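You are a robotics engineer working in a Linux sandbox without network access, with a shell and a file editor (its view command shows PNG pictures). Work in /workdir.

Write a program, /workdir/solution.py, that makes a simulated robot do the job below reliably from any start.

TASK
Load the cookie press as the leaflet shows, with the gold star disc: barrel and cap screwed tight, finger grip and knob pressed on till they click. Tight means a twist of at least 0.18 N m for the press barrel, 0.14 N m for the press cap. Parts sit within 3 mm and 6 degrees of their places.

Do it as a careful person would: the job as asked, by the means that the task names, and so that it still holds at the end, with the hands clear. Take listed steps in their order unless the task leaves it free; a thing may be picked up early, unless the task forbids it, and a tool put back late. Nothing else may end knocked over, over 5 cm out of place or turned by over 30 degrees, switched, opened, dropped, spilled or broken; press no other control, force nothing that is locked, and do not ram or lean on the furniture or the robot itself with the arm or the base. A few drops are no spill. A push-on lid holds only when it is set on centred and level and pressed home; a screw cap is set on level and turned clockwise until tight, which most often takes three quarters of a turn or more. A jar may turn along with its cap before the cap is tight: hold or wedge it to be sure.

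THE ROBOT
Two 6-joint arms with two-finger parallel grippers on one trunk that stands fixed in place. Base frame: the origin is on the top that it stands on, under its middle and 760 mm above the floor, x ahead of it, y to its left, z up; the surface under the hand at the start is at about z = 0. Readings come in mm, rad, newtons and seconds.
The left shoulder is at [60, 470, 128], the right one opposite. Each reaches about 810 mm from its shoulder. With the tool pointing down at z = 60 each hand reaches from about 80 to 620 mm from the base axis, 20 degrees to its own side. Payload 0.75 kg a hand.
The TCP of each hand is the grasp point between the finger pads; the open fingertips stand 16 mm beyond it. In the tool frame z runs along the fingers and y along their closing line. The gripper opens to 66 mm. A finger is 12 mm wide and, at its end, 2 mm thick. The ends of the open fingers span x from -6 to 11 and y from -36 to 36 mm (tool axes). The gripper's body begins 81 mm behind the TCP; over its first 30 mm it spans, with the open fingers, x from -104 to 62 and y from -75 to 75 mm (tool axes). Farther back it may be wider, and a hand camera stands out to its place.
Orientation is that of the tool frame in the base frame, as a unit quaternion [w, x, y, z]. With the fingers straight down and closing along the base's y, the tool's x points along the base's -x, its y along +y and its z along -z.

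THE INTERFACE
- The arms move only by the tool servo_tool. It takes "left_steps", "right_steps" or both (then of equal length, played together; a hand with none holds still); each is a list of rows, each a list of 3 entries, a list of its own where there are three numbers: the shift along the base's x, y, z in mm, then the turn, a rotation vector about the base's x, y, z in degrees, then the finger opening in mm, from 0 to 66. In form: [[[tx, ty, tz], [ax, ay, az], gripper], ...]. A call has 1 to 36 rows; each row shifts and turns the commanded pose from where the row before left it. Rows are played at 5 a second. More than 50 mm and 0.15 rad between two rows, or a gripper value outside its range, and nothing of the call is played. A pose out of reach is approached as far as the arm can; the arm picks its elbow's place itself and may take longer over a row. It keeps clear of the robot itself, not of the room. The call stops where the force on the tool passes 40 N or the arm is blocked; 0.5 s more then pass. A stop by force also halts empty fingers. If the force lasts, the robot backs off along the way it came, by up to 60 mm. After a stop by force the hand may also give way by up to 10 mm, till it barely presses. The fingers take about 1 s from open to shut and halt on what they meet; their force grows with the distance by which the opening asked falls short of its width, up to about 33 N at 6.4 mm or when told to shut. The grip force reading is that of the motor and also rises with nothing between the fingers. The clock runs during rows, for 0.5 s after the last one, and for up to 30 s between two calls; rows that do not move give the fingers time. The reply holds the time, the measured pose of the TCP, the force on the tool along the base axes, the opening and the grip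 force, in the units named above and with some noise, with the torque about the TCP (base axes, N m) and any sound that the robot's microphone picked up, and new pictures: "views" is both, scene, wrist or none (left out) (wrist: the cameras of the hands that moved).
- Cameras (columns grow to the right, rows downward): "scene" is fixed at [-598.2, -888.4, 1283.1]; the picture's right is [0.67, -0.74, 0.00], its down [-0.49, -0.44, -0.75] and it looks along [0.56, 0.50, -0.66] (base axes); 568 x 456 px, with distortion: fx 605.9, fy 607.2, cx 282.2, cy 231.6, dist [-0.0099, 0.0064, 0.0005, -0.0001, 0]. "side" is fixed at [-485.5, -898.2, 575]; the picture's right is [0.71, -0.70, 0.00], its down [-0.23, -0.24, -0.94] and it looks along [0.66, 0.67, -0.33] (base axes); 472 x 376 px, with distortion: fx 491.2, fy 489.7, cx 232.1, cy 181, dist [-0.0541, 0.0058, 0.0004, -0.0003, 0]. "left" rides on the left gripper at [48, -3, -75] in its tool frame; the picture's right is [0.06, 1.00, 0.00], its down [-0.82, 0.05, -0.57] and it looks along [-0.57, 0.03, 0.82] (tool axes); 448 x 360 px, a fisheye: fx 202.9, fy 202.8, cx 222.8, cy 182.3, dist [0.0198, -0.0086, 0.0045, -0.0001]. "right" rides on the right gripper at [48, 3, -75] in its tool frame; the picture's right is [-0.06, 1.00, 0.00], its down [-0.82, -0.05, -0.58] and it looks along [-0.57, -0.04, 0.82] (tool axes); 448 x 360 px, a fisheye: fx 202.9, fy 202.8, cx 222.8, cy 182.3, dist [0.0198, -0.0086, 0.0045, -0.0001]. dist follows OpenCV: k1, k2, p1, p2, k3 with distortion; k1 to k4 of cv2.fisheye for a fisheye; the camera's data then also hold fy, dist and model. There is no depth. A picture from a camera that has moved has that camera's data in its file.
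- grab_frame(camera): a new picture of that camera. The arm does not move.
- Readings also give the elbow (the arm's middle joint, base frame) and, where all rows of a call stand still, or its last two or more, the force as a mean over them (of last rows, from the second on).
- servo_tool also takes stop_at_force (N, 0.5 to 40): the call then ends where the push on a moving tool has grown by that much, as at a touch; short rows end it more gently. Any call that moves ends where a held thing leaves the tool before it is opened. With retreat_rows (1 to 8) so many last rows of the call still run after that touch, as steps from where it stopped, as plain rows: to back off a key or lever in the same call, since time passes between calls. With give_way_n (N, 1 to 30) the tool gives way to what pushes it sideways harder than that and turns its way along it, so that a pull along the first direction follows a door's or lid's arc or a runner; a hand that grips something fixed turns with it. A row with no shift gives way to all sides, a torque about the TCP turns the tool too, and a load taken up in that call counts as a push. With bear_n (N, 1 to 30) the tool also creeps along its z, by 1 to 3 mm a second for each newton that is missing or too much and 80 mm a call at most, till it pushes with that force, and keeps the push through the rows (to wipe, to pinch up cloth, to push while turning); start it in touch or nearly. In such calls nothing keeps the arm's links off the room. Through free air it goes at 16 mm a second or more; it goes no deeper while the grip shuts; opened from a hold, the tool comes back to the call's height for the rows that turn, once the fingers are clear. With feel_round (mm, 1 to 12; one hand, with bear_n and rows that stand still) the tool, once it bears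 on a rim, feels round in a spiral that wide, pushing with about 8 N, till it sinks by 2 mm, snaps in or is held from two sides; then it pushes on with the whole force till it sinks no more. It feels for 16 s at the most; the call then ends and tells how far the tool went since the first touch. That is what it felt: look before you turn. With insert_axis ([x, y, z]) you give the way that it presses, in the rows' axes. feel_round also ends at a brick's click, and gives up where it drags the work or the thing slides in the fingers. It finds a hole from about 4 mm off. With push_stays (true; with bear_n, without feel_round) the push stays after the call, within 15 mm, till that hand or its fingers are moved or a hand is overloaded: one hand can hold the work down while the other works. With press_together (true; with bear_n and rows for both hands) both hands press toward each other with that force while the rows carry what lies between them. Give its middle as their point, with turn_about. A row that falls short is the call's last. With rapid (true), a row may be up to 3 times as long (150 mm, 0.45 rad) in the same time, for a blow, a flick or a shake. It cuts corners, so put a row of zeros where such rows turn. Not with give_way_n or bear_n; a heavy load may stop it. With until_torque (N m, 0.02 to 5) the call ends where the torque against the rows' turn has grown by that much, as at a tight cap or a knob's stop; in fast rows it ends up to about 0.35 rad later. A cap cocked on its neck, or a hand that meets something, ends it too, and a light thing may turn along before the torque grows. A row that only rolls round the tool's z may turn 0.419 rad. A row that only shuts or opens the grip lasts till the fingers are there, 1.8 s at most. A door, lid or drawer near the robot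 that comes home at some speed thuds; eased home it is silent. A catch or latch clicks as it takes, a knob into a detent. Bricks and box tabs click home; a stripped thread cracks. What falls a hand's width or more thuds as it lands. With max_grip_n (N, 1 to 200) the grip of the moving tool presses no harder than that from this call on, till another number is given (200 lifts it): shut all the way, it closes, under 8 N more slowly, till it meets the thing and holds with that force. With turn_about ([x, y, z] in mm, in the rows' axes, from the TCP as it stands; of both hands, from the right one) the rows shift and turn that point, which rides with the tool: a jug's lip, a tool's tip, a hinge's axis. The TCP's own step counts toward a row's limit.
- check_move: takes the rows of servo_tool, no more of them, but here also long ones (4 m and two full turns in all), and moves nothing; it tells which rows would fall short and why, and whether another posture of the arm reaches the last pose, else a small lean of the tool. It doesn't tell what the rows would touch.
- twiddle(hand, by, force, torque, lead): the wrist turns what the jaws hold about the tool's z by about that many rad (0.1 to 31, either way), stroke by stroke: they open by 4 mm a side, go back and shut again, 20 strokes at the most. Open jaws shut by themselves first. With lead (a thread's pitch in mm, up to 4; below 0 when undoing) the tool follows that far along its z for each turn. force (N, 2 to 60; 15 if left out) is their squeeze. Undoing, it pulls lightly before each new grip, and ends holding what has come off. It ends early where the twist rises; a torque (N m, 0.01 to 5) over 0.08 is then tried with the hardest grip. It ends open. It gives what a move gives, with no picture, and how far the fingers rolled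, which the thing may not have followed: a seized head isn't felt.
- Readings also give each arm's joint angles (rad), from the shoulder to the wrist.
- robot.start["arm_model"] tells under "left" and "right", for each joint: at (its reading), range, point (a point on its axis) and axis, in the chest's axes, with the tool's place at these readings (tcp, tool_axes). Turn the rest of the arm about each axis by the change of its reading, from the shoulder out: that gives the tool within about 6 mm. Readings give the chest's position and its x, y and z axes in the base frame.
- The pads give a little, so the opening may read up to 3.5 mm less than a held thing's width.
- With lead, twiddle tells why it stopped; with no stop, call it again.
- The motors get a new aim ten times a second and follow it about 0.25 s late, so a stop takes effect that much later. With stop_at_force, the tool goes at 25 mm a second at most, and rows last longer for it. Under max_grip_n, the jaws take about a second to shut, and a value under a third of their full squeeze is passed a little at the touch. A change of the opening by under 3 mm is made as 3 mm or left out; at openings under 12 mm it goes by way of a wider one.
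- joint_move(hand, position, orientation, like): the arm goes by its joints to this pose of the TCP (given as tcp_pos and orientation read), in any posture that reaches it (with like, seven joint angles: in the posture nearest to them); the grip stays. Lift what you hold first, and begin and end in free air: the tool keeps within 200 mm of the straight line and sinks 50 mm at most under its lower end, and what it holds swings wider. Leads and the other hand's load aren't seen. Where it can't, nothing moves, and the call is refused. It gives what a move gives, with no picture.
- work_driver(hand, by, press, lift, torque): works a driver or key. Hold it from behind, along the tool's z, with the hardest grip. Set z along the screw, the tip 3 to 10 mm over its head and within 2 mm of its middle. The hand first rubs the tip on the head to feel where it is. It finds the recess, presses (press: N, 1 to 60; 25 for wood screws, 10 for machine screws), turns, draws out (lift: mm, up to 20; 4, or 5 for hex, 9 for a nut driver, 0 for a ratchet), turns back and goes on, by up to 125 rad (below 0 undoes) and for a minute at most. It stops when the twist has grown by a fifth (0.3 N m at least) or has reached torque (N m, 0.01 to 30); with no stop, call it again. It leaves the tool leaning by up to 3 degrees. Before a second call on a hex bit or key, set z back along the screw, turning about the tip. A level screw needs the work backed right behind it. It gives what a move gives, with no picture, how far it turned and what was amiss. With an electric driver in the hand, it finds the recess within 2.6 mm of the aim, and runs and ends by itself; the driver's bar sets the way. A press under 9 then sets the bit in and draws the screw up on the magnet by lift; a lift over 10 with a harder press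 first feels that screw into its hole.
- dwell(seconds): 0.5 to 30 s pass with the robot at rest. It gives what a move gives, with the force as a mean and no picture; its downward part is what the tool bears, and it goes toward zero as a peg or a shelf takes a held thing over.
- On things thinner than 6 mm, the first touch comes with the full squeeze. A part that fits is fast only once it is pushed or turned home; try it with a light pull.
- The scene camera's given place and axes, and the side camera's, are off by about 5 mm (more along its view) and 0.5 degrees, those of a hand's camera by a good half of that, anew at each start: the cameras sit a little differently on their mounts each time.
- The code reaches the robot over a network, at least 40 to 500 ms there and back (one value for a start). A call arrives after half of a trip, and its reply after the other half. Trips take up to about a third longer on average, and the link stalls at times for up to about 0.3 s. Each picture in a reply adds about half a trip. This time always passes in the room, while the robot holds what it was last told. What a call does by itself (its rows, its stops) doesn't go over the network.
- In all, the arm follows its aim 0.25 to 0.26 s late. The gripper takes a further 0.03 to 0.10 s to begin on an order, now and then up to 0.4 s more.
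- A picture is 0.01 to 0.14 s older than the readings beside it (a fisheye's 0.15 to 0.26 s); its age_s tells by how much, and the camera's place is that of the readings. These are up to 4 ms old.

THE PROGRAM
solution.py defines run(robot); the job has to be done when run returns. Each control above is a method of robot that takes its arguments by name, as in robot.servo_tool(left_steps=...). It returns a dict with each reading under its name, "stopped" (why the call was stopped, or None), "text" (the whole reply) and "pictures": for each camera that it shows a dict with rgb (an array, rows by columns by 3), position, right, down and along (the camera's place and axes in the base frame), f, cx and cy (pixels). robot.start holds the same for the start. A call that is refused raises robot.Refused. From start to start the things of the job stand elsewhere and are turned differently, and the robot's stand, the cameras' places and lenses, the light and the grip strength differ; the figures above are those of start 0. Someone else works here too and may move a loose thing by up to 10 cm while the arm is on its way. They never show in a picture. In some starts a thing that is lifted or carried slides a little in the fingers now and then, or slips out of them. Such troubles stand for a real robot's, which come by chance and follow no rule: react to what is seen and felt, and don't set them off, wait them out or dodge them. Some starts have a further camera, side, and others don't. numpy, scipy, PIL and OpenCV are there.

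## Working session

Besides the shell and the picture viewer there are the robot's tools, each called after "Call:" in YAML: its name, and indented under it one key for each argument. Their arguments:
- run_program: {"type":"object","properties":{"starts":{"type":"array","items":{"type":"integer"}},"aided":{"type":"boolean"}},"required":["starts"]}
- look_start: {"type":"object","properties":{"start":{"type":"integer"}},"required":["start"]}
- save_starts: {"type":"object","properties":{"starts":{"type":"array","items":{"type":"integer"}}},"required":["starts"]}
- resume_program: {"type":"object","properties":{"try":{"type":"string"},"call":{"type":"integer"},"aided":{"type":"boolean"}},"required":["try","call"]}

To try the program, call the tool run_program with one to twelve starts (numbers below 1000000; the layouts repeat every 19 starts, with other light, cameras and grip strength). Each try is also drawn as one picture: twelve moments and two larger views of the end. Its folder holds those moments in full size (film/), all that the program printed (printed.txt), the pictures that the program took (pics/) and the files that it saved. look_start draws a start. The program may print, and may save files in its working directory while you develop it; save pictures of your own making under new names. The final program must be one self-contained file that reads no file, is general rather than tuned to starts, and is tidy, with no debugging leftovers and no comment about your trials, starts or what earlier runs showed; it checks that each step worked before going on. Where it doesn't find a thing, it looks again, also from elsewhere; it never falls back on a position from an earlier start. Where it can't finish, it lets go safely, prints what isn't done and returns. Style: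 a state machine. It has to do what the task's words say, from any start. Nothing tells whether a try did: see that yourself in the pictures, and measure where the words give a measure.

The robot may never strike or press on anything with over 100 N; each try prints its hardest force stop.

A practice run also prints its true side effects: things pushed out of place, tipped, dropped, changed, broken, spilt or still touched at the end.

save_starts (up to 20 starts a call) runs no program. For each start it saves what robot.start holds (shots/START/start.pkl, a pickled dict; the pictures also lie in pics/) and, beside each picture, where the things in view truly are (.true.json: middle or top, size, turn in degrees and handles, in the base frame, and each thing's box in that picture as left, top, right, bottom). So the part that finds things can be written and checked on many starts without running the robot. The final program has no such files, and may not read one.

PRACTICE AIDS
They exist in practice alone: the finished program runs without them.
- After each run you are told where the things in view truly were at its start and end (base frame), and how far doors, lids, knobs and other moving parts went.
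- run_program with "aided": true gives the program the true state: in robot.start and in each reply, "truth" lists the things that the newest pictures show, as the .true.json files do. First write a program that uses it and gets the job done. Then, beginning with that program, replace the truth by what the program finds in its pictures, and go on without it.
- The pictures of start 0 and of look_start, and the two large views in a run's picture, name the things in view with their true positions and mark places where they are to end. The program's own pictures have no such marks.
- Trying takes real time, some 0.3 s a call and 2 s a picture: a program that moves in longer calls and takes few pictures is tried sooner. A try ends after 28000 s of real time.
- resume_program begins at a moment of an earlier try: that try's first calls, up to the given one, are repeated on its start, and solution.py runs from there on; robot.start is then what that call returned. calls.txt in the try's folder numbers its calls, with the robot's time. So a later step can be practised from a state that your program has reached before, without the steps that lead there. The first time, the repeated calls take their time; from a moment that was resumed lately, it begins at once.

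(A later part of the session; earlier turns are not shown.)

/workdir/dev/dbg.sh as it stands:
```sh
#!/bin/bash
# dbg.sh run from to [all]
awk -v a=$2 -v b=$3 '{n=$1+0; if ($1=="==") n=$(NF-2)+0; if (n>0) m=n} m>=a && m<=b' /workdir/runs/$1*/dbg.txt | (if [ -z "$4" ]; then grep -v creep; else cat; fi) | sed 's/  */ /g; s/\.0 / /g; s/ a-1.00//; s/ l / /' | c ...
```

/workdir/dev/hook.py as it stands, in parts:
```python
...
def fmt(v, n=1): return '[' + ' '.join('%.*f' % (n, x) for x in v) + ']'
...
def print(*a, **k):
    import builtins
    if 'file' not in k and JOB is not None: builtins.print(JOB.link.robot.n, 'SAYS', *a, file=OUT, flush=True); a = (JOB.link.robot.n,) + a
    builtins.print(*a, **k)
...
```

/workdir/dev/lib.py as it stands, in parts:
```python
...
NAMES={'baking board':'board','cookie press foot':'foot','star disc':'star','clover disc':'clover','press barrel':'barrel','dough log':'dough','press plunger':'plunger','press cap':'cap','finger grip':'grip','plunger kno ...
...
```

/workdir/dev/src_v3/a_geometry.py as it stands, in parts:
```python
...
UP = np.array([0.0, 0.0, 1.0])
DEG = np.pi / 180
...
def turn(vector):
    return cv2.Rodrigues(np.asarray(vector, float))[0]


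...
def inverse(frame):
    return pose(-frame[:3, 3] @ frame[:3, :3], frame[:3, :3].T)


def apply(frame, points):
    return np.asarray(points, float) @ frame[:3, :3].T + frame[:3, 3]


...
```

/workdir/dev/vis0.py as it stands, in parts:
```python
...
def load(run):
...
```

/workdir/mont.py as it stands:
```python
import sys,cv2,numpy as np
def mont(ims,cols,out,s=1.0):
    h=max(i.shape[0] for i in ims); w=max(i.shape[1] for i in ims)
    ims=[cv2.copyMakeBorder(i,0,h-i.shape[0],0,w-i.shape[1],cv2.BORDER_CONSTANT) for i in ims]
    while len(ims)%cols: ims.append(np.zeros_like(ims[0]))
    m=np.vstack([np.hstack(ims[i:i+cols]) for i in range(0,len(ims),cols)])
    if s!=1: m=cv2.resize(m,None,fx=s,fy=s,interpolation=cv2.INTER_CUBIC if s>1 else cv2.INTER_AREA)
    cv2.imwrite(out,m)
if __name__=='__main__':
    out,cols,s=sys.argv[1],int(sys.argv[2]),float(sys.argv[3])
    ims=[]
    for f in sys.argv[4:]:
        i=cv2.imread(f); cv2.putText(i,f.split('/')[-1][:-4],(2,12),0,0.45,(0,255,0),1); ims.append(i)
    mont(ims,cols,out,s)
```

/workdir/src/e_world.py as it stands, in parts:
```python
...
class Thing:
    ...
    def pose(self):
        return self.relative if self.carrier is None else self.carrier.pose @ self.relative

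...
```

Call:
run_program:
  starts: [138,139,140,141,142,143,144,145,146,147,148,149]

```text
start 138: the program ran to its end; ended at 1079 s after 646 calls; force stops 0; side effects: none; picture: runs/030_start138/film.png
truly, at the start (base frame, mm): cookie press foot middle [222.0, 36.0, 26.0], turned -100.0 degrees; star disc middle [176.0, 146.0, 21.0], turned -100.0 degrees; dough log middle [307.0, 224.0, 51.0], turned -100.0 degrees; press plunger middle [279.0, -101.0, 66.0], turned -100.0 degrees; press barrel middle [321.0, 135.0, 70.0], turned -100.0 degrees; press cap middle [154.0, -64.0, 26.0], turned -100.0 degrees; finger grip middle [326.0, 17.0, 18.0], turned -100.0 degrees; plunger knob middle [225.0, -173.0, 28.0], turned -100.0 degrees; wire bail middle [421.0, 384.0, 299.0], turned to 0.0 degrees (shut 0.0, open 115.0); baking board middle [242.0, 32.0, 10.0], turned -100.0 degrees; glass water bottle middle [421.0, 384.0, 153.0], turned 13.0 degrees; clover disc middle [192.0, 234.0, 21.0], turned -100.0 degrees; orange half middle [254.0, -341.0, 28.0], turned -7.0 degrees; glass globe vase middle [584.0, 323.0, 122.0], turned -7.0 degrees; orange half middle [310.0, -383.0, 28.0], turned -7.0 degrees; fruit plate middle [270.0, -378.0, 11.0], turned -7.0 degrees
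truly, at the end (base frame, mm): cookie press foot middle [221.0, 45.0, 26.0], turned -168.0 degrees; star disc middle [221.0, 46.0, 25.0], turned 153.0 degrees; dough log middle [221.0, 47.0, 65.0], turned -144.0 degrees; press plunger middle [221.0, 46.0, 158.0], turned -121.0 degrees; press barrel middle [221.0, 45.0, 83.0], turned -33.0 degrees; press cap middle [221.0, 45.0, 143.0], turned 35.0 degrees; finger grip middle [221.0, 45.0, 151.0], turned -45.0 degrees; plunger knob middle [221.0, 46.0, 216.0], turned -88.0 degrees; orange half middle [245.0, -410.0, 28.0], turned -7.0 degrees; orange half middle [310.0, -383.0, 28.0], turned -7.0 degrees; orange half middle [254.0, -341.0, 28.0], turned -7.0 degrees; fruit plate middle [270.0, -378.0, 11.0], turned -7.0 degrees; cup of rice middle [258.0, -548.0, 26.0], turned -7.0 degrees; clover disc middle [192.0, 234.0, 21.0], turned -100.0 degrees; glass water bottle middle [421.0, 384.0, 153.0], turned 13.0 degrees; baking board middle [242.0, 32.0, 10.0], turned -100.0 degrees
truly, parts that move: wire bail turns from 0 (shut) to 115 (open) degrees: 0 at the start, 0 to 0 on the way, 0 at the end
311 Setback: the left arm stopped in row 9 (left hand): the held thing left the tool; the commanded pose is now the measured one.

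start 139: the program ran to its end; ended at 815 s after 602 calls; force stops 0; side effects: none; picture: runs/030_start139/film.png
truly, at the start (base frame, mm): cookie press foot middle [222.0, 95.0, 26.0], turned -84.0 degrees; star disc middle [147.0, 188.0, 21.0], turned -84.0 degrees; dough log middle [251.0, 299.0, 51.0], turned -84.0 degrees; press plunger middle [315.0, -21.0, 66.0], turned -84.0 degrees; press barrel middle [290.0, 218.0, 70.0], turned -84.0 degrees; press cap middle [184.0, -19.0, 26.0], turned -84.0 degrees; finger grip middle [327.0, 106.0, 18.0], turned -84.0 degrees; plunger knob middle [283.0, -104.0, 28.0], turned -84.0 degrees; bottle stopper middle [333.0, 463.0, 305.0], turned 27.0 degrees; wire bail middle [333.0, 463.0, 299.0], turned to 0.0 degrees (shut 0.0, open 115.0); cup of rice middle [401.0, -480.0, 26.0], turned 7.0 degrees; orange half middle [355.0, -350.0, 28.0], turned 7.0 degrees; walnut middle [375.0, -614.0, 23.0], turned -143.0 degrees; cream jug middle [571.0, -551.0, 73.0], turned -153.0 degrees; walnut middle [413.0, -630.0, 23.0], turned 97.0 degrees; orange half middle [411.0, -308.0, 28.0], turned 7.0 degrees
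truly, at the end (base frame, mm): cookie press foot middle [215.0, 116.0, 26.0], turned -126.0 degrees; star disc middle [215.0, 116.0, 25.0], turned -163.0 degrees; dough log middle [215.0, 117.0, 65.0], turned -104.0 degrees; press plunger middle [215.0, 117.0, 158.0], turned -105.0 degrees; press barrel middle [215.0, 116.0, 83.0], turned -2.0 degrees; press cap middle [215.0, 116.0, 143.0], turned 45.0 degrees; finger grip middle [215.0, 116.0, 151.0], turned 93.0 degrees; plunger knob middle [215.0, 117.0, 216.0], turned -97.0 degrees; orange half middle [355.0, -350.0, 28.0], turned 7.0 degrees; bottle stopper middle [333.0, 463.0, 305.0], turned 27.0 degrees; orange half middle [347.0, -281.0, 28.0], turned 7.0 degrees; cup of rice middle [401.0, -480.0, 26.0], turned 7.0 degrees; fruit plate middle [371.0, -313.0, 11.0], turned 7.0 degrees; orange half middle [411.0, -308.0, 28.0], turned 7.0 degrees; clover disc middle [138.0, 277.0, 21.0], turned -84.0 degrees; glass water bottle middle [333.0, 463.0, 153.0], turned 27.0 degrees
truly, parts that move: wire bail turns from 0 (shut) to 115 (open) degrees: 0 at the start, 0 to 0 on the way, 0 at the end

start 140: the program ran to its end; ended at 951 s after 613 calls; force stops 0; side effects: none; picture: runs/030_start140/film.png
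truly, at the start (base frame, mm): cookie press foot middle [209.0, 10.0, 26.0], turned -96.0 degrees; star disc middle [155.0, 117.0, 21.0], turned -96.0 degrees; dough log middle [281.0, 203.0, 51.0], turned -96.0 degrees; press plunger middle [274.0, -123.0, 66.0], turned -96.0 degrees; press barrel middle [301.0, 115.0, 70.0], turned -96.0 degrees; press cap middle [147.0, -94.0, 26.0], turned -96.0 degrees; finger grip middle [313.0, -2.0, 18.0], turned -96.0 degrees; plunger knob middle [226.0, -198.0, 28.0], turned -96.0 degrees; glass water bottle middle [396.0, 378.0, 153.0], turned 16.0 degrees; baking board middle [229.0, 8.0, 10.0], turned -96.0 degrees; glass globe vase middle [562.0, 324.0, 122.0], turned -4.0 degrees; clover disc middle [165.0, 206.0, 21.0], turned -96.0 degrees; orange half middle [263.0, -354.0, 28.0], turned -4.0 degrees; pine cone middle [489.0, 518.0, 40.0], turned -4.0 degrees; orange half middle [321.0, -394.0, 28.0], turned -4.0 degrees; cut glass bowl middle [506.0, 542.0, 55.0], turned -4.0 degrees
truly, at the end (base frame, mm): cookie press foot middle [195.0, 23.0, 26.0], turned -153.0 degrees; star disc middle [196.0, 22.0, 25.0], turned 172.0 degrees; dough log middle [196.0, 24.0, 65.0], turned -143.0 degrees; press plunger middle [196.0, 24.0, 158.0], turned -132.0 degrees; press barrel middle [195.0, 23.0, 83.0], turned -19.0 degrees; press cap middle [195.0, 23.0, 143.0], turned -126.0 degrees; finger grip middle [195.0, 23.0, 151.0], turned -57.0 degrees; plunger knob middle [196.0, 24.0, 216.0], turned -118.0 degrees; orange half middle [257.0, -424.0, 28.0], turned -5.0 degrees; orange half middle [263.0, -354.0, 28.0], turned -4.0 degrees; orange half middle [321.0, -394.0, 28.0], turned -4.0 degrees; fruit plate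 middle [280.0, -391.0, 11.0], turned -4.0 degrees; cup of rice middle [277.0, -561.0, 26.0], turned -4.0 degrees; clover disc middle [165.0, 206.0, 21.0], turned -96.0 degrees; baking board middle [229.0, 8.0, 10.0], turned -96.0 degrees; glass water bottle middle [396.0, 378.0, 153.0], turned 16.0 degrees
truly, parts that move: wire bail turns from 0 (shut) to 115 (open) degrees: 0 at the start, 0 to 0 on the way, 0 at the end

start 141: the program ran to its end; ended at 841 s after 580 calls; force stops 0; side effects: none; picture: runs/030_start141/film.png
truly, at the start (base frame, mm): cookie press foot middle [188.0, 112.0, 26.0], turned -79.0 degrees; star disc middle [105.0, 198.0, 21.0], turned -79.0 degrees; dough log middle [199.0, 318.0, 51.0], turned -79.0 degrees; press plunger middle [290.0, 5.0, 66.0], turned -79.0 degrees; press barrel middle [245.0, 240.0, 70.0], turned -79.0 degrees; press cap middle [160.0, -5.0, 26.0], turned -79.0 degrees; finger grip middle [291.0, 132.0, 18.0], turned -79.0 degrees; plunger knob middle [266.0, -82.0, 28.0], turned -79.0 degrees; beach stone middle [453.0, 442.0, 162.0], turned 118.0 degrees; beach stone middle [422.0, 484.0, 161.0], turned 54.0 degrees; beach stone middle [486.0, 397.0, 130.0], turned 15.0 degrees; beach stone middle [456.0, 472.0, 145.0], turned -97.0 degrees; beach stone middle [500.0, 444.0, 155.0], turned 81.0 degrees; beach stone middle [415.0, 529.0, 160.0], turned -143.0 degrees; cup of rice middle [376.0, -441.0, 26.0], turned 9.0 degrees; beach stone middle [441.0, 518.0, 129.0], turned 123.0 degrees
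truly, at the end (base frame, mm): cookie press foot middle [181.0, 134.0, 26.0], turned -108.0 degrees; star disc middle [182.0, 134.0, 25.0], turned -156.0 degrees; dough log middle [183.0, 134.0, 65.0], turned -111.0 degrees; press plunger middle [180.0, 134.0, 158.0], turned -90.0 degrees; press barrel middle [181.0, 134.0, 83.0], turned 26.0 degrees; press cap middle [181.0, 134.0, 143.0], turned 61.0 degrees; finger grip middle [181.0, 134.0, 151.0], turned 107.0 degrees; plunger knob middle [180.0, 134.0, 216.0], turned -81.0 degrees; cup of rice middle [376.0, -441.0, 26.0], turned 9.0 degrees; orange half middle [326.0, -312.0, 28.0], turned 9.0 degrees; orange half middle [315.0, -243.0, 28.0], turned 9.0 degrees; fruit plate middle [341.0, -274.0, 11.0], turned 9.0 degrees; orange half middle [381.0, -268.0, 28.0], turned 9.0 degrees; clover disc middle [88.0, 286.0, 21.0], turned -79.0 degrees; walnut middle [354.0, -575.0, 23.0], turned -141.0 degrees; nut bowl middle [369.0, -594.0, 21.0], turned 9.0 degrees

start 142: the program ran to its end; ended at 885 s after 667 calls; force stops 0; side effects: none; picture: runs/030_start142/film.png
truly, at the start (base frame, mm): cookie press foot middle [223.0, 71.0, 26.0], turned -92.0 degrees; star disc middle [161.0, 173.0, 21.0], turned -92.0 degrees; dough log middle [279.0, 270.0, 51.0], turned -92.0 degrees; press plunger middle [300.0, -56.0, 66.0], turned -92.0 degrees; press barrel middle [306.0, 184.0, 70.0], turned -92.0 degrees; press cap middle [170.0, -37.0, 26.0], turned -92.0 degrees; finger grip middle [328.0, 68.0, 18.0], turned -92.0 degrees; plunger knob middle [258.0, -135.0, 28.0], turned -92.0 degrees; bottle stopper middle [367.0, 417.0, 305.0], turned 22.0 degrees; wire bail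 middle [367.0, 417.0, 299.0], turned to 0.0 degrees (shut 0.0, open 115.0); cup of rice middle [348.0, -529.0, 26.0], turned 2.0 degrees; orange half middle [314.0, -395.0, 28.0], turned 2.0 degrees; orange half middle [374.0, -359.0, 28.0], turned 2.0 degrees; cream jug middle [510.0, -615.0, 73.0], turned -158.0 degrees; fruit plate middle [333.0, -360.0, 11.0], turned 2.0 degrees; orange half middle [312.0, -325.0, 28.0], turned 2.0 degrees
truly, at the end (base frame, mm): cookie press foot middle [222.0, 80.0, 26.0], turned -132.0 degrees; star disc middle [221.0, 80.0, 25.0], turned -167.0 degrees; dough log middle [220.0, 81.0, 65.0], turned -93.0 degrees; press plunger middle [222.0, 80.0, 158.0], turned -105.0 degrees; press barrel middle [222.0, 80.0, 83.0], turned 3.0 degrees; press cap middle [222.0, 80.0, 143.0], turned 41.0 degrees; finger grip middle [222.0, 80.0, 151.0], turned 93.0 degrees; plunger knob middle [222.0, 80.0, 216.0], turned -103.0 degrees; orange half middle [314.0, -395.0, 28.0], turned 2.0 degrees; wire bail middle [367.0, 417.0, 299.0], turned to 0.0 degrees (shut 0.0, open 115.0); bottle stopper middle [367.0, 417.0, 305.0], turned 22.0 degrees; orange half middle [312.0, -325.0, 28.0], turned 2.0 degrees; fruit plate middle [333.0, -360.0, 11.0], turned 2.0 degrees; orange half middle [374.0, -359.0, 28.0], turned 2.0 degrees; cup of rice middle [348.0, -529.0, 26.0], turned 2.0 degrees; clover disc middle [164.0, 263.0, 21.0], turned -92.0 degrees
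truly, parts that move: wire bail turns from 0 (shut) to 115 (open) degrees: 0 at the start, 0 to 0 on the way, 0 at the end

start 143: the program ran to its end; ended at 942 s after 602 calls; force stops 0; side effects: none; picture: runs/030_start143/film.png
truly, at the start (base frame, mm): cookie press foot middle [180.0, 79.0, 26.0], turned -90.0 degrees; star disc middle [115.0, 179.0, 21.0], turned -90.0 degrees; dough log middle [230.0, 279.0, 51.0], turned -90.0 degrees; press plunger middle [260.0, -46.0, 66.0], turned -90.0 degrees; press barrel middle [260.0, 194.0, 70.0], turned -90.0 degrees; press cap middle [130.0, -31.0, 26.0], turned -90.0 degrees; finger grip middle [285.0, 79.0, 18.0], turned -90.0 degrees; plunger knob middle [220.0, -126.0, 28.0], turned -90.0 degrees; bottle stopper middle [318.0, 473.0, 305.0], turned 22.0 degrees; wire bail middle [318.0, 473.0, 299.0], turned to 0.0 degrees (shut 0.0, open 115.0); cream jug middle [469.0, -557.0, 73.0], turned -158.0 degrees; cup of rice middle [306.0, -473.0, 26.0], turned 2.0 degrees; orange half middle [330.0, -302.0, 28.0], turned 2.0 degrees; orange half middle [271.0, -339.0, 28.0], turned 2.0 degrees; walnut middle [305.0, -623.0, 23.0], turned 92.0 degrees; walnut middle [268.0, -603.0, 23.0], turned -148.0 degrees
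truly, at the end (base frame, mm): cookie press foot middle [172.0, 101.0, 26.0], turned -124.0 degrees; dough log middle [173.0, 103.0, 65.0], turned -113.0 degrees; press plunger middle [172.0, 101.0, 158.0], turned -114.0 degrees; press barrel middle [172.0, 101.0, 83.0], turned 11.0 degrees; press cap middle [172.0, 101.0, 143.0], turned 35.0 degrees; finger grip middle [172.0, 101.0, 151.0], turned 93.0 degrees; plunger knob middle [172.0, 101.0, 216.0], turned -102.0 degrees; orange half middle [271.0, -339.0, 28.0], turned 2.0 degrees; cup of rice middle [306.0, -473.0, 26.0], turned 2.0 degrees; orange half middle [330.0, -302.0, 28.0], turned 2.0 degrees; fruit plate middle [290.0, -303.0, 11.0], turned 2.0 degrees; orange half middle [268.0, -269.0, 28.0], turned 2.0 degrees; bottle stopper middle [318.0, 473.0, 305.0], turned 22.0 degrees; wire bail middle [318.0, 473.0, 299.0], turned to 0.0 degrees (shut 0.0, open 115.0); clover disc middle [115.0, 269.0, 21.0], turned -90.0 degrees; walnut middle [268.0, -603.0, 23.0], turned -148.0 degrees
truly, parts that move: wire bail turns from 0 (shut) to 115 (open) degrees: 0 at the start, 0 to 0 on the way, 0 at the end

start 144: the program ran to its end; ended at 1510 s after 806 calls; force stops 0; side effects: none; picture: runs/030_start144/film.png
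truly, at the start (base frame, mm): cookie press foot middle [190.0, 114.0, 26.0], turned -93.0 degrees; star disc middle [129.0, 217.0, 21.0], turned -93.0 degrees; dough log middle [249.0, 311.0, 51.0], turned -93.0 degrees; press plunger middle [263.0, -15.0, 66.0], turned -93.0 degrees; press barrel middle [275.0, 225.0, 70.0], turned -93.0 degrees; press cap middle [134.0, 6.0, 26.0], turned -93.0 degrees; finger grip middle [294.0, 109.0, 18.0], turned -93.0 degrees; plunger knob middle [220.0, -93.0, 28.0], turned -93.0 degrees; wire bail middle [348.0, 466.0, 299.0], turned to 0.0 degrees (shut 0.0, open 115.0); bottle stopper middle [348.0, 466.0, 305.0], turned 18.0 degrees; cream jug middle [427.0, -572.0, 73.0], turned -162.0 degrees; glass water bottle middle [348.0, 466.0, 153.0], turned 18.0 degrees; beach stone middle [510.0, 377.0, 162.0], turned 107.0 degrees; beach stone middle [517.0, 406.0, 145.0], turned -108.0 degrees; cup of rice middle [270.0, -477.0, 26.0], turned -2.0 degrees; beach stone middle [555.0, 370.0, 156.0], turned 70.0 degrees
truly, at the end (base frame, mm): cookie press foot middle [180.0, 125.0, 26.0], turned -146.0 degrees; star disc middle [179.0, 125.0, 25.0], turned -172.0 degrees; dough log middle [179.0, 127.0, 65.0], turned 107.0 degrees; press plunger middle [179.0, 125.0, 158.0], turned -112.0 degrees; press barrel middle [180.0, 125.0, 83.0], turned 68.0 degrees; press cap middle [180.0, 125.0, 143.0], turned 35.0 degrees; finger grip middle [180.0, 125.0, 151.0], turned -56.0 degrees; plunger knob middle [179.0, 125.0, 216.0], turned -104.0 degrees; orange half middle [245.0, -340.0, 28.0], turned -2.0 degrees; cup of rice middle [270.0, -477.0, 26.0], turned -2.0 degrees; orange half middle [307.0, -308.0, 28.0],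 turned -2.0 degrees; bottle stopper middle [348.0, 466.0, 305.0], turned 18.0 degrees; wire bail middle [348.0, 466.0, 299.0], turned to 0.0 degrees (shut 0.0, open 115.0); fruit plate middle [266.0, -306.0, 11.0], turned -2.0 degrees; orange half middle [247.0, -271.0, 28.0], turned -2.0 degrees; clover disc middle [134.0, 306.0, 21.0], turned -93.0 degrees
truly, parts that move: wire bail turns from 0 (shut) to 115 (open) degrees: 0 at the start, 0 to 0 on the way, 0 at the end
70 Setback: the barrel slid in the fingers.
124 Setback: the left arm stopped in row 9 (left hand): the held thing left the tool; the commanded pose is now the measured one.
141 Setback: the barrel isn't where it seemed to be.
294 Setback: the left arm stopped in row 9 (left hand): the held thing left the tool; the commanded pose is now the measured one.

start 145: the program ran to its end; ended at 861 s after 591 calls; force stops 0; side effects: none; picture: runs/030_start145/film.png
truly, at the start (base frame, mm): cookie press foot middle [200.0, 79.0, 26.0], turned -87.0 degrees; star disc middle [129.0, 175.0, 21.0], turned -87.0 degrees; dough log middle [238.0, 281.0, 51.0], turned -87.0 degrees; press plunger middle [287.0, -41.0, 66.0], turned -87.0 degrees; press barrel middle [273.0, 198.0, 70.0], turned -87.0 degrees; press cap middle [157.0, -34.0, 26.0], turned -87.0 degrees; finger grip middle [305.0, 85.0, 18.0], turned -87.0 degrees; plunger knob middle [252.0, -123.0, 28.0], turned -87.0 degrees; wire bail middle [349.0, 454.0, 299.0], turned to 0.0 degrees (shut 0.0, open 115.0); bottle stopper middle [349.0, 454.0, 305.0], turned 20.0 degrees; glass water bottle middle [349.0, 454.0, 153.0], turned 20.0 degrees; beach stone middle [488.0, 461.0, 160.0], turned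 -151.0 degrees; cream jug middle [458.0, -581.0, 73.0], turned -160.0 degrees; beach stone middle [528.0, 483.0, 149.0], turned -52.0 degrees; cup of rice middle [298.0, -490.0, 26.0], turned 0.0 degrees; glass globe vase middle [518.0, 413.0, 122.0], turned 0.0 degrees
truly, at the end (base frame, mm): cookie press foot middle [190.0, 94.0, 26.0], turned -153.0 degrees; star disc middle [190.0, 95.0, 25.0], turned 156.0 degrees; dough log middle [190.0, 94.0, 65.0], turned -119.0 degrees; press plunger middle [190.0, 95.0, 158.0], turned -110.0 degrees; press barrel middle [190.0, 94.0, 83.0], turned -26.0 degrees; press cap middle [190.0, 94.0, 143.0], turned 33.0 degrees; finger grip middle [190.0, 94.0, 151.0], turned -59.0 degrees; plunger knob middle [190.0, 95.0, 216.0], turned -111.0 degrees; orange half middle [269.0, -355.0, 28.0], turned 0.0 degrees; cup of rice middle [298.0, -490.0, 26.0], turned 0.0 degrees; orange half middle [330.0, -320.0, 28.0], turned 0.0 degrees; orange half middle [269.0, -285.0, 28.0], turned 0.0 degrees; fruit plate middle [289.0, -320.0, 11.0], turned 0.0 degrees; bottle stopper middle [349.0, 454.0, 305.0], turned 20.0 degrees; wire bail middle [349.0, 454.0, 299.0], turned to 0.0 degrees (shut 0.0, open 115.0); clover disc middle [124.0, 265.0, 21.0], turned -87.0 degrees
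truly, parts that move: wire bail turns from 0 (shut) to 115 (open) degrees: 0 at the start, 0 to 0 on the way, 0 at the end

start 146: the program ran to its end; ended at 1200 s after 733 calls; force stops 0; side effects: swing bottle tipped; swing bottle was pushed out of place; picture: runs/030_start146/film.png
truly, at the start (base frame, mm): cookie press foot middle [212.0, 99.0, 26.0], turned -84.0 degrees; star disc middle [137.0, 191.0, 21.0], turned -84.0 degrees; dough log middle [241.0, 303.0, 51.0], turned -84.0 degrees; press plunger middle [304.0, -18.0, 66.0], turned -84.0 degrees; press barrel middle [280.0, 221.0, 70.0], turned -84.0 degrees; press cap middle [173.0, -16.0, 26.0], turned -84.0 degrees; finger grip middle [316.0, 109.0, 18.0], turned -84.0 degrees; plunger knob middle [272.0, -101.0, 28.0], turned -84.0 degrees; bottle stopper middle [315.0, 466.0, 305.0], turned 27.0 degrees; wire bail middle [315.0, 466.0, 299.0], turned to 0.0 degrees (shut 0.0, open 115.0); cup of rice middle [386.0, -477.0, 26.0], turned 7.0 degrees; orange half middle [339.0, -347.0, 28.0], turned 7.0 degrees; cream jug middle [556.0, -547.0, 73.0], turned -153.0 degrees; glass water bottle middle [315.0, 466.0, 153.0], turned 27.0 degrees; beach stone middle [459.0, 446.0, 162.0], turned 53.0 degrees; walnut middle [360.0, -610.0, 23.0], turned -143.0 degrees
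truly, at the end (base frame, mm): cookie press foot middle [197.0, 104.0, 26.0], turned -141.0 degrees; star disc middle [196.0, 105.0, 25.0], turned -178.0 degrees; dough log middle [195.0, 105.0, 65.0], turned -59.0 degrees; press plunger middle [197.0, 104.0, 158.0], turned -97.0 degrees; press barrel middle [197.0, 104.0, 83.0], turned -6.0 degrees; press cap middle [197.0, 104.0, 143.0], turned 55.0 degrees; finger grip middle [197.0, 104.0, 151.0], turned -45.0 degrees; plunger knob middle [197.0, 104.0, 216.0], turned -109.0 degrees; orange half middle [339.0, -347.0, 28.0], turned 7.0 degrees; cup of rice middle [386.0, -477.0, 26.0], turned 7.0 degrees; orange half middle [331.0, -277.0, 28.0], turned 7.0 degrees; fruit plate middle [355.0, -310.0, 11.0], turned 7.0 degrees; orange half middle [395.0, -305.0, 28.0], turned 7.0 degrees; clover disc middle [128.0, 281.0, 21.0], turned -84.0 degrees; walnut middle [360.0, -610.0, 23.0], turned -143.0 degrees; baking board middle [232.0, 100.0, 10.0], turned -84.0 degrees
truly, parts that move: wire bail turns from 0 (shut) to 115 (open) degrees: 0 at the start, 0 to 0 on the way, 0 at the end
198 Setback: the left arm stopped in row 6 (left hand): the held thing left the tool; the commanded pose is now the measured one.
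216 Setback: the left arm fell short.
231 Setback: the left arm fell short.
244 Setback: the left arm fell short.
257 Setback: the left arm fell short.

start 147: the program ran to its end; ended at 772 s after 595 calls; force stops 0; side effects: none; picture: runs/030_start147/film.png
truly, at the start (base frame, mm): cookie press foot middle [179.0, 99.0, 26.0], turned -91.0 degrees; star disc middle [116.0, 200.0, 21.0], turned -91.0 degrees; dough log middle [233.0, 298.0, 51.0], turned -91.0 degrees; press plunger middle [257.0, -28.0, 66.0], turned -91.0 degrees; press barrel middle [262.0, 212.0, 70.0], turned -91.0 degrees; press cap middle [127.0, -10.0, 26.0], turned -91.0 degrees; finger grip middle [284.0, 97.0, 18.0], turned -91.0 degrees; plunger knob middle [215.0, -107.0, 28.0], turned -91.0 degrees; bottle stopper middle [330.0, 485.0, 305.0], turned 20.0 degrees; wire bail middle [330.0, 485.0, 299.0], turned to 0.0 degrees (shut 0.0, open 115.0); beach stone middle [469.0, 446.0, 162.0], turned 46.0 degrees; cream jug middle [444.0, -550.0, 73.0], turned -160.0 degrees; beach stone middle [469.0, 492.0, 160.0], turned -151.0 degrees; beach stone middle [495.0, 401.0, 162.0], turned 109.0 degrees; beach stone middle [501.0, 430.0, 145.0], turned -106.0 degrees; glass water bottle middle [330.0, 485.0, 153.0], turned 20.0 degrees
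truly, at the end (base frame, mm): cookie press foot middle [169.0, 116.0, 26.0], turned 68.0 degrees; star disc middle [169.0, 115.0, 25.0], turned 33.0 degrees; dough log middle [170.0, 116.0, 65.0], turned 126.0 degrees; press plunger middle [169.0, 117.0, 158.0], turned 131.0 degrees; press barrel middle [169.0, 116.0, 83.0], turned -158.0 degrees; press cap middle [169.0, 116.0, 143.0], turned -99.0 degrees; finger grip middle [169.0, 116.0, 151.0], turned 92.0 degrees; plunger knob middle [169.0, 117.0, 216.0], turned -102.0 degrees; cup of rice middle [284.0, -460.0, 26.0], turned 0.0 degrees; orange half middle [254.0, -325.0, 28.0], turned 0.0 degrees; orange half middle [315.0, -290.0, 28.0], turned 0.0 degrees; fruit plate middle [274.0, -290.0, 11.0], turned 0.0 degrees; orange half middle [254.0, -255.0, 28.0], turned 0.0 degrees; bottle stopper middle [330.0, 485.0, 305.0], turned 20.0 degrees; wire bail middle [330.0, 485.0, 299.0], turned to 0.0 degrees (shut 0.0, open 115.0); walnut middle [242.0, -589.0, 23.0], turned -150.0 degrees
truly, parts that move: wire bail turns from 0 (shut) to 115 (open) degrees: 0 at the start, 0 to 0 on the way, 0 at the end

start 148: the program ran to its end; ended at 837 s after 607 calls; force stops 0; side effects: none; picture: runs/030_start148/film.png
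truly, at the start (base frame, mm): cookie press foot middle [240.0, 93.0, 26.0], turned -99.0 degrees; star disc middle [192.0, 202.0, 21.0], turned -99.0 degrees; dough log middle [322.0, 282.0, 51.0], turned -99.0 degrees; press plunger middle [299.0, -43.0, 66.0], turned -99.0 degrees; press barrel middle [338.0, 194.0, 70.0], turned -99.0 degrees; press cap middle [173.0, -8.0, 26.0], turned -99.0 degrees; finger grip middle [344.0, 76.0, 18.0], turned -99.0 degrees; plunger knob middle [247.0, -116.0, 28.0], turned -99.0 degrees; bottle stopper middle [440.0, 458.0, 305.0], turned 12.0 degrees; wire bail middle [440.0, 458.0, 299.0], turned to 0.0 degrees (shut 0.0, open 115.0); cream jug middle [416.0, -583.0, 73.0], turned -168.0 degrees; cup of rice middle [269.0, -472.0, 26.0], turned -8.0 degrees; glass water bottle middle [440.0, 458.0, 153.0], turned 12.0 degrees; orange half middle [322.0, -308.0, 28.0], turned -8.0 degrees; orange half middle [257.0, -334.0, 28.0], turned -8.0 degrees; juice glass middle [547.0, -298.0, 54.0], turned -98.0 degrees
truly, at the end (base frame, mm): cookie press foot middle [235.0, 110.0, 26.0], turned -162.0 degrees; star disc middle [235.0, 111.0, 25.0], turned 172.0 degrees; dough log middle [234.0, 111.0, 65.0], turned -112.0 degrees; press plunger middle [234.0, 111.0, 158.0], turned -111.0 degrees; press barrel middle [235.0, 110.0, 83.0], turned -16.0 degrees; press cap middle [235.0, 110.0, 143.0], turned 38.0 degrees; finger grip middle [235.0, 110.0, 151.0], turned 105.0 degrees; plunger knob middle [234.0, 111.0, 216.0], turned -101.0 degrees; cup of rice middle [269.0, -472.0, 26.0], turned -8.0 degrees; orange half middle [257.0, -334.0, 28.0], turned -8.0 degrees; orange half middle [322.0, -308.0, 28.0], turned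 -8.0 degrees; fruit plate middle [282.0, -302.0, 11.0], turned -8.0 degrees; orange half middle [266.0, -265.0, 28.0], turned -7.0 degrees; wire bail middle [440.0, 458.0, 299.0], turned to 0.0 degrees (shut 0.0, open 115.0); bottle stopper middle [440.0, 458.0, 305.0], turned 12.0 degrees; clover disc middle [207.0, 291.0, 21.0], turned -99.0 degrees
truly, parts that move: wire bail turns from 0 (shut) to 115 (open) degrees: 0 at the start, 0 to 0 on the way, 0 at the end

start 149: the program ran to its end; ended at 1027 s after 632 calls; force stops 0; side effects: none; picture: runs/030_start149/film.png
truly, at the start (base frame, mm): cookie press foot middle [250.0, 108.0, 26.0], turned -96.0 degrees; star disc middle [197.0, 215.0, 21.0], turned -96.0 degrees; dough log middle [322.0, 301.0, 51.0], turned -96.0 degrees; press plunger middle [316.0, -25.0, 66.0], turned -96.0 degrees; press barrel middle [343.0, 214.0, 70.0], turned -96.0 degrees; press cap middle [188.0, 4.0, 26.0], turned -96.0 degrees; finger grip middle [355.0, 97.0, 18.0], turned -96.0 degrees; plunger knob middle [267.0, -100.0, 28.0], turned -96.0 degrees; cream jug middle [435.0, -587.0, 73.0], turned -166.0 degrees; bottle stopper middle [435.0, 455.0, 305.0], turned 14.0 degrees; wire bail middle [435.0, 455.0, 299.0], turned to 0.0 degrees (shut 0.0, open 115.0); cup of rice middle [286.0, -479.0, 26.0], turned -6.0 degrees; orange half middle [335.0, -314.0, 28.0], turned -6.0 degrees; orange half middle [270.0, -342.0, 28.0], turned -6.0 degrees; fruit plate middle [294.0, -309.0, 11.0], turned -6.0 degrees; walnut middle [263.0, -628.0, 23.0], turned 84.0 degrees
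truly, at the end (base frame, mm): cookie press foot middle [240.0, 120.0, 26.0], turned 127.0 degrees; star disc middle [241.0, 120.0, 25.0], turned 102.0 degrees; dough log middle [239.0, 122.0, 65.0], turned 150.0 degrees; press plunger middle [239.0, 121.0, 158.0], turned 150.0 degrees; press barrel middle [240.0, 120.0, 83.0], turned -87.0 degrees; press cap middle [240.0, 120.0, 143.0], turned -63.0 degrees; finger grip middle [240.0, 120.0, 151.0], turned 105.0 degrees; plunger knob middle [239.0, 121.0, 216.0], turned -97.0 degrees; orange half middle [270.0, -342.0, 28.0], turned -6.0 degrees; cup of rice middle [286.0, -479.0, 26.0], turned -6.0 degrees; orange half middle [335.0, -314.0, 28.0], turned -6.0 degrees; bottle stopper middle [435.0, 455.0, 305.0], turned 14.0 degrees; wire bail middle [435.0, 455.0, 299.0], turned to 0.0 degrees (shut 0.0, open 115.0); fruit plate middle [294.0, -309.0, 11.0], turned -6.0 degrees; orange half middle [278.0, -272.0, 28.0], turned -6.0 degrees; clover disc middle [207.0, 304.0, 21.0], turned -96.0 degrees
truly, parts that move: wire bail turns from 0 (shut) to 115 (open) degrees: 0 at the start, 0 to 0 on the way, 0 at the end
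```

```bash
cd /workdir; dev/dbg.sh 030_start146 195 300 | grep -v "look $" | cut -c1-170 | head -70; python3 - <<'E'
import pickle
log=pickle.load(open('runs/030_start146/log.pkl','rb'))
for i in range(198,330):
    n,k,r=log[i]
    if n=='servo_tool' and ('out of reach' in r['text'] or r.get('heard')): print(i,len(k.get('left_steps',[])),r['left_tcp_pos'],r['left_joint angles'],r.get('heard'),[l[:260] for l in r['text'].split('\n') if 'reach' in l])
E
```

```text
195 look dough [245.8 299 11.9] t0.3 a0.93 barrel [204.3 101.3 26.1] t0 rel [1.9 -0.3 70.9 0.5 0.1]
196 glide [247 298 112] [0.3 -0.8 0.8] yaw -48 lean 0 F [0.8 -0.3 -4.9] Tz -0.02 w 36.4 
197 look dough [245.6 299.5 41.1] t0.6 a0.84 barrel [204.3 101.3 26.1] t0 rel [1.5 -0.3 70.8 0.8 0.1]
== CARRY dough t 301 call 197 cpu 25
198 SAYS Setback: the left arm stopped in row 6 (left hand): the held thing left the tool; the commanded pose is now the measured one.
== RECOVER dough t 304 call 198 cpu 25
199 grip 0 force 0 F [-0.1 -0.1 0.2] Tz -0.03 w 0 
200 grip 66 force 0.1 F [-0.2 0 1.0] Tz 0.00 w 65.8 
201 glide [248 298 225] [0.2 -0.4 1.0] yaw -48 lean 0 F [0 0.1 -3.5] Tz 0.01 w 65.8 
202 grip 66 force 0.2 F [0.7 -0.1 -2.7] Tz -0.05 w 65.8 
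== SURVEY dough t 310 call 202 cpu 25
210 look dough [184.1 418.2 21.0] t90 a1.00 
== PLAN dough t 335 call 212 cpu 33
== PICK dough t 343 call 213 cpu 44
215 look dough [184 417 21.0] t90 a0.99 
216 SAYS Setback: the left arm fell short.
== RECOVER dough t 360 call 216 cpu 44
217 grip 66 force 0 F [2.3 -6 5.9] Tz 0.36 w 65.8 
218 glide [220 435 197] [-1 0.4 2.9] yaw 35 lean 44 F [-0.1 -0.1 -2.9] Tz -0.06 w 65.8 
219 grip 66 force 0.3 F [0.6 0 -2.3] Tz -0.08 w 65.8 
== SURVEY dough t 365 call 219 cpu 44
221 look dough [183.9 417.2 21.0] t90 a0.97 
223 look dough [183.9 417.3 21.0] t90 a0.97 
225 look dough [183.9 417.3 21.0] t90 a1.00 
== PLAN dough t 382 call 227 cpu 49
== PICK dough t 391 call 228 cpu 60
230 look dough [183.8 417 21.0] t90 a0.99 
231 SAYS Setback: the left arm fell short.
== RECOVER dough t 407 call 231 cpu 60
232 grip 66 force 0.1 F [0.2 -4.6 4.5] Tz 0.33 w 65.8 
233 glide [220 433 197] [-2.6 1.5 3.4] yaw 34 lean 43 F [0 0.3 -2.5] Tz -0.10 w 65.8 
234 grip 66 force 0 F [0.7 0.3 -2.7] Tz -0.09 w 65.8 
== SURVEY dough t 412 call 234 cpu 60
236 look dough [183.9 417.1 21.0] t90 a1.00 
238 look dough [183.9 417.2 21.0] t90 a0.87 
240 look dough [184 417.2 21.0] t90 a1.00 
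== PLAN dough t 430 call 242 cpu 65
== PICK dough t 439 call 243 cpu 76
244 SAYS Setback: the left arm fell short.
== RECOVER dough t 453 call 244 cpu 76
245 grip 66 force 0 F [1.3 -5.1 3.6] Tz 0.30 w 65.8 
246 glide [217 438 197] [-0.1 -1.9 3.1] yaw 34 lean 43 F [0.5 -0.2 -1.8] Tz -0.09 w 65.8 
247 grip 66 force 0.1 F [0.6 -0.7 -1.3] Tz -0.07 w 65.8 
== SURVEY dough t 458 call 247 cpu 76
249 look dough [184.1 417.5 21.0] t90 a0.98 
251 look dough [183.7 417.7 21.0] t90 a1.00 
253 look dough [183.9 417.5 21.0] t90 a1.00 
== PLAN dough t 476 call 255 cpu 81
== PICK dough t 485 call 256 cpu 91
257 SAYS Setback: the left arm fell short.
== RECOVER dough t 499 call 257 cpu 92
258 grip 66 force 0 F [1.4 -5.1 3.6] Tz 0.34 w 65.8 
259 glide [215 438 196] [-0.5 -0.1 3.7] yaw 35 lean 42 F [-0.7 0.1 -2.4] Tz -0.02 w 65.8 
260 grip 66 force 0 F [-0.9 0.4 -2.4] Tz -0.01 w 65.8 
== SURVEY dough t 504 call 260 cpu 92
262 look dough [183.6 417.5 21.0] t90 a1.00 
264 look dough [183.8 417.6 21.0] t90 a0.96 
266 look dough [183.9 417.5 21.0] t90 a0.96 
== PLAN dough t 522 call 268 cpu 96
== PICK dough t 531 call 269 cpu 107
271 look dough [178.5 419.2 21.0] t90 a0.86 
272 glide [223 451 66] [1.9 0.6 -0.7] yaw 35 lean 20 F [0.5 -0.5 3.0] Tz 0.01 w 65.8 
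273 look dough [178.4 419.3 21.0] t90 a0.90 
281 look dough [178.4 419.3 21.0] t90 a0.86 
282 grip 0 6 force 5.7 F [3.2 -0.8 0.8] Tz 0.02 w 35.6 
283 look dough [178.1 419.6 20.0] t90.5 a0.99 barrel [204.2 100.7 26.0] t0.1 rel [48.6 0.3 28.8 -53.9 -0.1]
284 glide [224 453 60] [-0.6 -1.1 -0.0] yaw 35 lean 20 F [0.3 0.9 -5.0] Tz 0.02 w 35.3 
285 look dough [179.2 421.2 42.6] t85 a0.66 barrel [204.2 100.7 26.0] t0.1 rel [45.2 0.4 35.4 -51.8 -1.1]
== STAND dough t 562 call 285 cpu 109
287 look dough [181.3 421.2 92.1] t84.7 a0.63 barrel [204.2 100.7 26.0] t0.1 rel [45.2 0.4 35.4 -51.7 -1.1]
216 5 [216.8, 441.2, 95.5] [1.194, -0.66, 0.0, 2.803, -0.777, 1.307, 2.053] None ["left hand out of reach, approached as far as the arm can: row 1 (row 1: the arm would meet the robot's body; short by 6.0 mm and 0.017 rad)"]
231 5 [215.8, 440.2, 95.7] [1.201, -0.667, 0.0, 2.801, -0.771, 1.311, 2.046] None ["left hand out of reach, approached as far as the arm can: row 1 (row 1: the arm would meet the robot's body; short by 6.0 mm and 0.017 rad)"]
244 19 [215.2, 441.9, 94.8] [1.182, -0.679, 0.0, 2.803, -0.761, 1.302, 2.012] None ["left hand out of reach, approached as far as the arm can: row 17 (row 17: the arm would meet the robot's body; short by 4.0 mm and 0.017 rad)"]
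257 19 [212.4, 444.0, 92.0] [1.166, -0.628, 0.0, 2.787, -0.737, 1.314, 2.035] None ["left hand out of reach, approached as far as the arm can: row 17 (row 17: the arm would meet the robot's body; short by 6.0 mm and 0.017 rad)"]
270 17 [221.8, 444.2, 93.6] [-0.068, -0.335, 0.0, 2.429, 0.188, 1.351, 0.412] thud []
```

View /workdir/runs/030_start146/film.png

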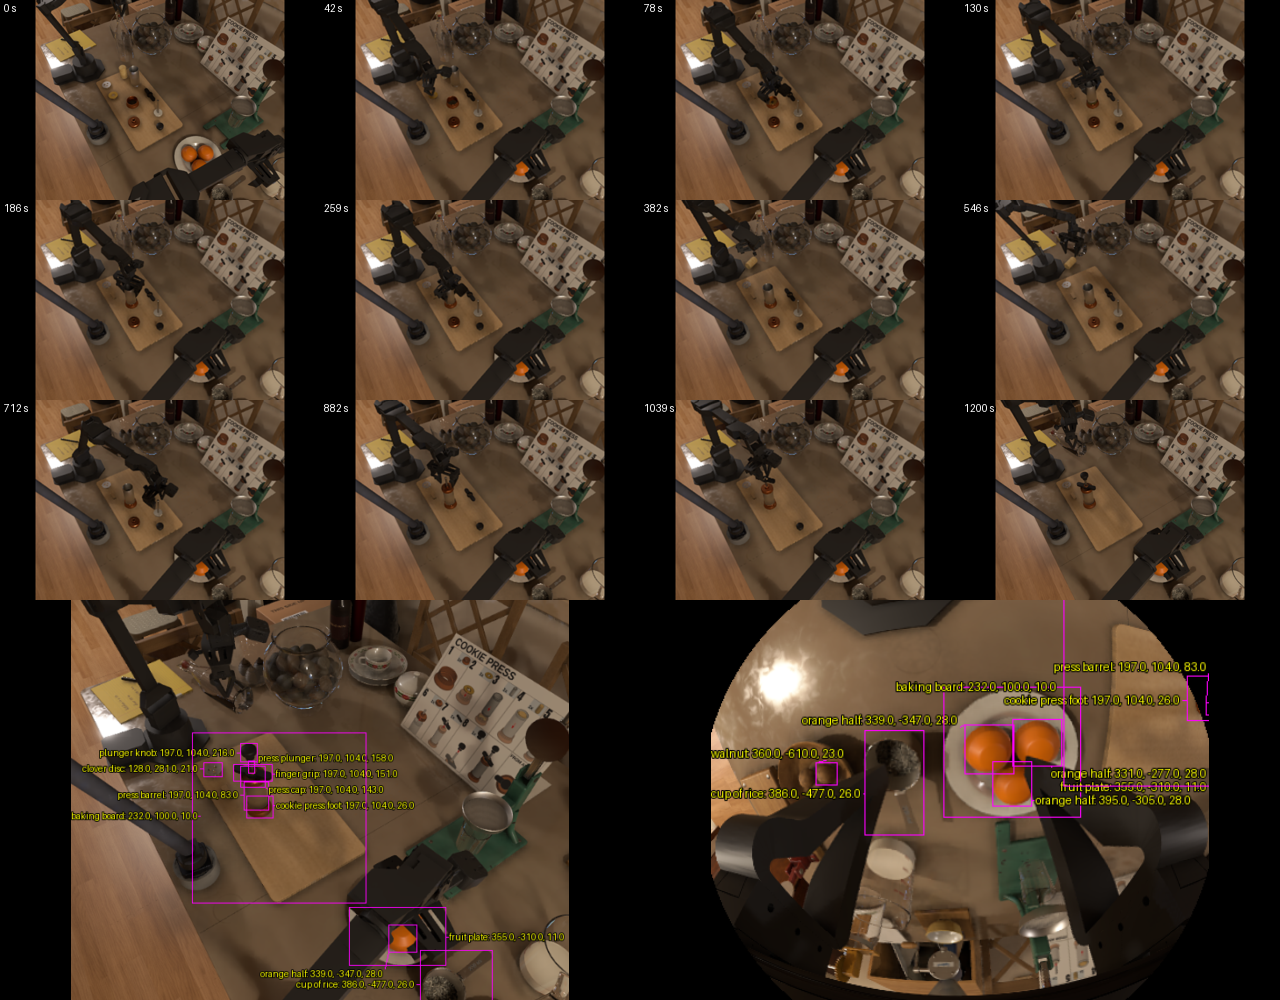

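```bash
cd /workdir/dev && cat t32.py | head -30; cat > t44.py <<'E'
import json,glob,numpy as np,collections,pickle
from lib import *
D=collections.defaultdict(list); BY={}
for d in sorted(glob.glob('/workdir/shots/*/')):
    s=int(d.split('/')[-2]); T={}
    for f in glob.glob(d+'**/*.true.json',recursive=True):
        j=json.load(open(f)); j=j if isinstance(j,list) else j.get('things',j)
        for t in j:
            if 'centre' in t: T[(t['name'],tuple(t['centre']))]=t
    b=[t for t in T.values() if t['name']=='baking board']
    if not b: continue
    b=b[0]; B=pose(b['centre'],turn(UP*(b['yaw']+90)*DEG))
    for t in T.values():
        l=apply(inverse(B),t['centre'])
        if t['name'] not in NAMES and -200<l[0]<480 and abs(l[1])<560 and 'stone' not in t['name']:
            D[t['name']].append(np.r_[l[:2],t['centre'][2],t['size']]); BY.setdefault(s%19,{})[(t['name'],tuple(t['centre']))]=t
for k,v in D.items(): v=np.array(v); print(k,len(v),'far',fmt([v[:,0].min(),v[:,0].max()],0),'left',fmt([v[:,1].min(),v[:,1].max()],0),'z',v[0,2],'size',v[0,3:])
pickle.dump(BY,open('by.pkl','wb')); print(sorted(BY))
E
python3 t44.py
```

```text
from lib import *
import json,time
def truth(s):
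    T={}
    for f in glob.glob(f'/workdir/shots/{s}/pics/*.true.json'):
        for t in json.load(open(f))['things']:
            if t['name'] in NAMES: T.setdefault(NAMES[t['name']],t)
    for f in glob.glob('/workdir/runs/019*/log.pkl'):
        if int(f.split('start')[1].split('/')[0])%19==s: T=truthof(pickle.load(open(f,'rb')))
    if 'board' not in T:
        c=np.mean([t['centre'] for t in T.values()],0); T['board']=dict(centre=np.add(T['foot']['centre'],[20,0,0]) if 'foot' in T else c,yaw=90)
    if 'foot' not in T: T['foot']=dict(centre=np.add(T['board']['centre'],[-20,0,0]),yaw=0)
    return T
def job_of(s):
    J=Job(Stub(pickle.load(open(f'/workdir/shots/{s}/start.pkl','rb')))); w=J.world; T=truth(s)
    for k,t in T.items():
        yaw=t['yaw']*DEG
        if k=='board': yaw=wrapped(yaw-np.pi/2,np.pi)+np.pi/2
        getattr(w,k).put(pose(np.r_[t['centre'][:2],0 if k=='board' else 20 if k in('star','clover') else 12],turn(UP*yaw)),spread(0))
    for a in J.link.arms: a.angles=a.posture(J.RIGHT_REST if a is J.right else J.over_board(150,10,300,-20))
    return J,T
if __name__=='__main__':
  for s in range(0,19,9):
    J,T=job_of(s); out=[]; t0=time.time()
    if len(T)<10: print(s,'missing',set(NAMES.values())-set(T))
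    if 'foot' not in T: continue
    for st in J.steps:
        if st.part.known:
            g=min(J.planner.fitting_grasps(J.left,st),key=lambda g:g.cost,default=None)
            out.append('%s:'%st.part.name[:4]+('NONE' if g is None else '%.0f/l%.0f'%(g.cost,180-tilt(g.picking)/DEG)))Traceback (most recent call last):
  File "/workdir/dev/t44.py", line 16, in <module>
    D[t['name']].append(np.r_[l[:2],t['centre'][2],t['size']]); BY.setdefault(s%19,{})[(t['name'],tuple(t['centre']))]=t
                                                   ~^^^^^^^^
KeyError: 'size'
```

```bash
cd /workdir/dev && python3 - <<'E'
import json,glob
j=json.load(open(sorted(glob.glob('/workdir/shots/0/pics/*scene.true.json'))[0]))
for t in j['things']:
    if any(k in t['name'] for k in('bottle','vase','plate')): print(t)
E
```

```text
{'name': 'bottle stopper', 'centre': [402.0, 380.0, 305.0], 'size': [34.0, 34.0, 27.0], 'yaw': 15.0, 'tilt': 0, 'foot_top_z': [291.0, 318.0], 'box': [191, 123, 199, 131]}
{'name': 'glass water bottle', 'centre': [402.0, 380.0, 153.0], 'size': [86.0, 86.0, 305.0], 'yaw': 15.0, 'tilt': 0, 'foot_top_z': [0.0, 305.0], 'box': [187, 128, 220, 213]}
{'name': 'glass globe vase', 'centre': [568.0, 325.0, 122.0], 'size': [246.0, 240.0, 245.0], 'yaw': -5.0, 'tilt': 0, 'foot_top_z': [0.0, 245.0], 'box': [213, 116, 287, 200]}
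```

```bash
cd /workdir/dev && sed -i "s/if 'centre' in t:/if 'centre' in t and 'size' in t:/" t44.py && python3 t44.py
```

```text
bottle stopper 4 far [115 148] left [367 385] z 305.0 size [34. 34. 27.]
glass water bottle 4 far [115 148] left [367 385] z 153.0 size [ 86.  86. 305.]
glass globe vase 2 far [286 296] left [346 349] z 122.0 size [246. 240. 245.]
pine cone 1 far [203 203] left [533 533] z 40.0 size [52. 52. 64.]
orange half 1 far [77 77] left [-365 -365] z 28.0 size [72. 72. 35.]
cut glass bowl 1 far [204 204] left [555 555] z 55.0 size [200. 195. 111.]
[0, 5, 7, 12]
```

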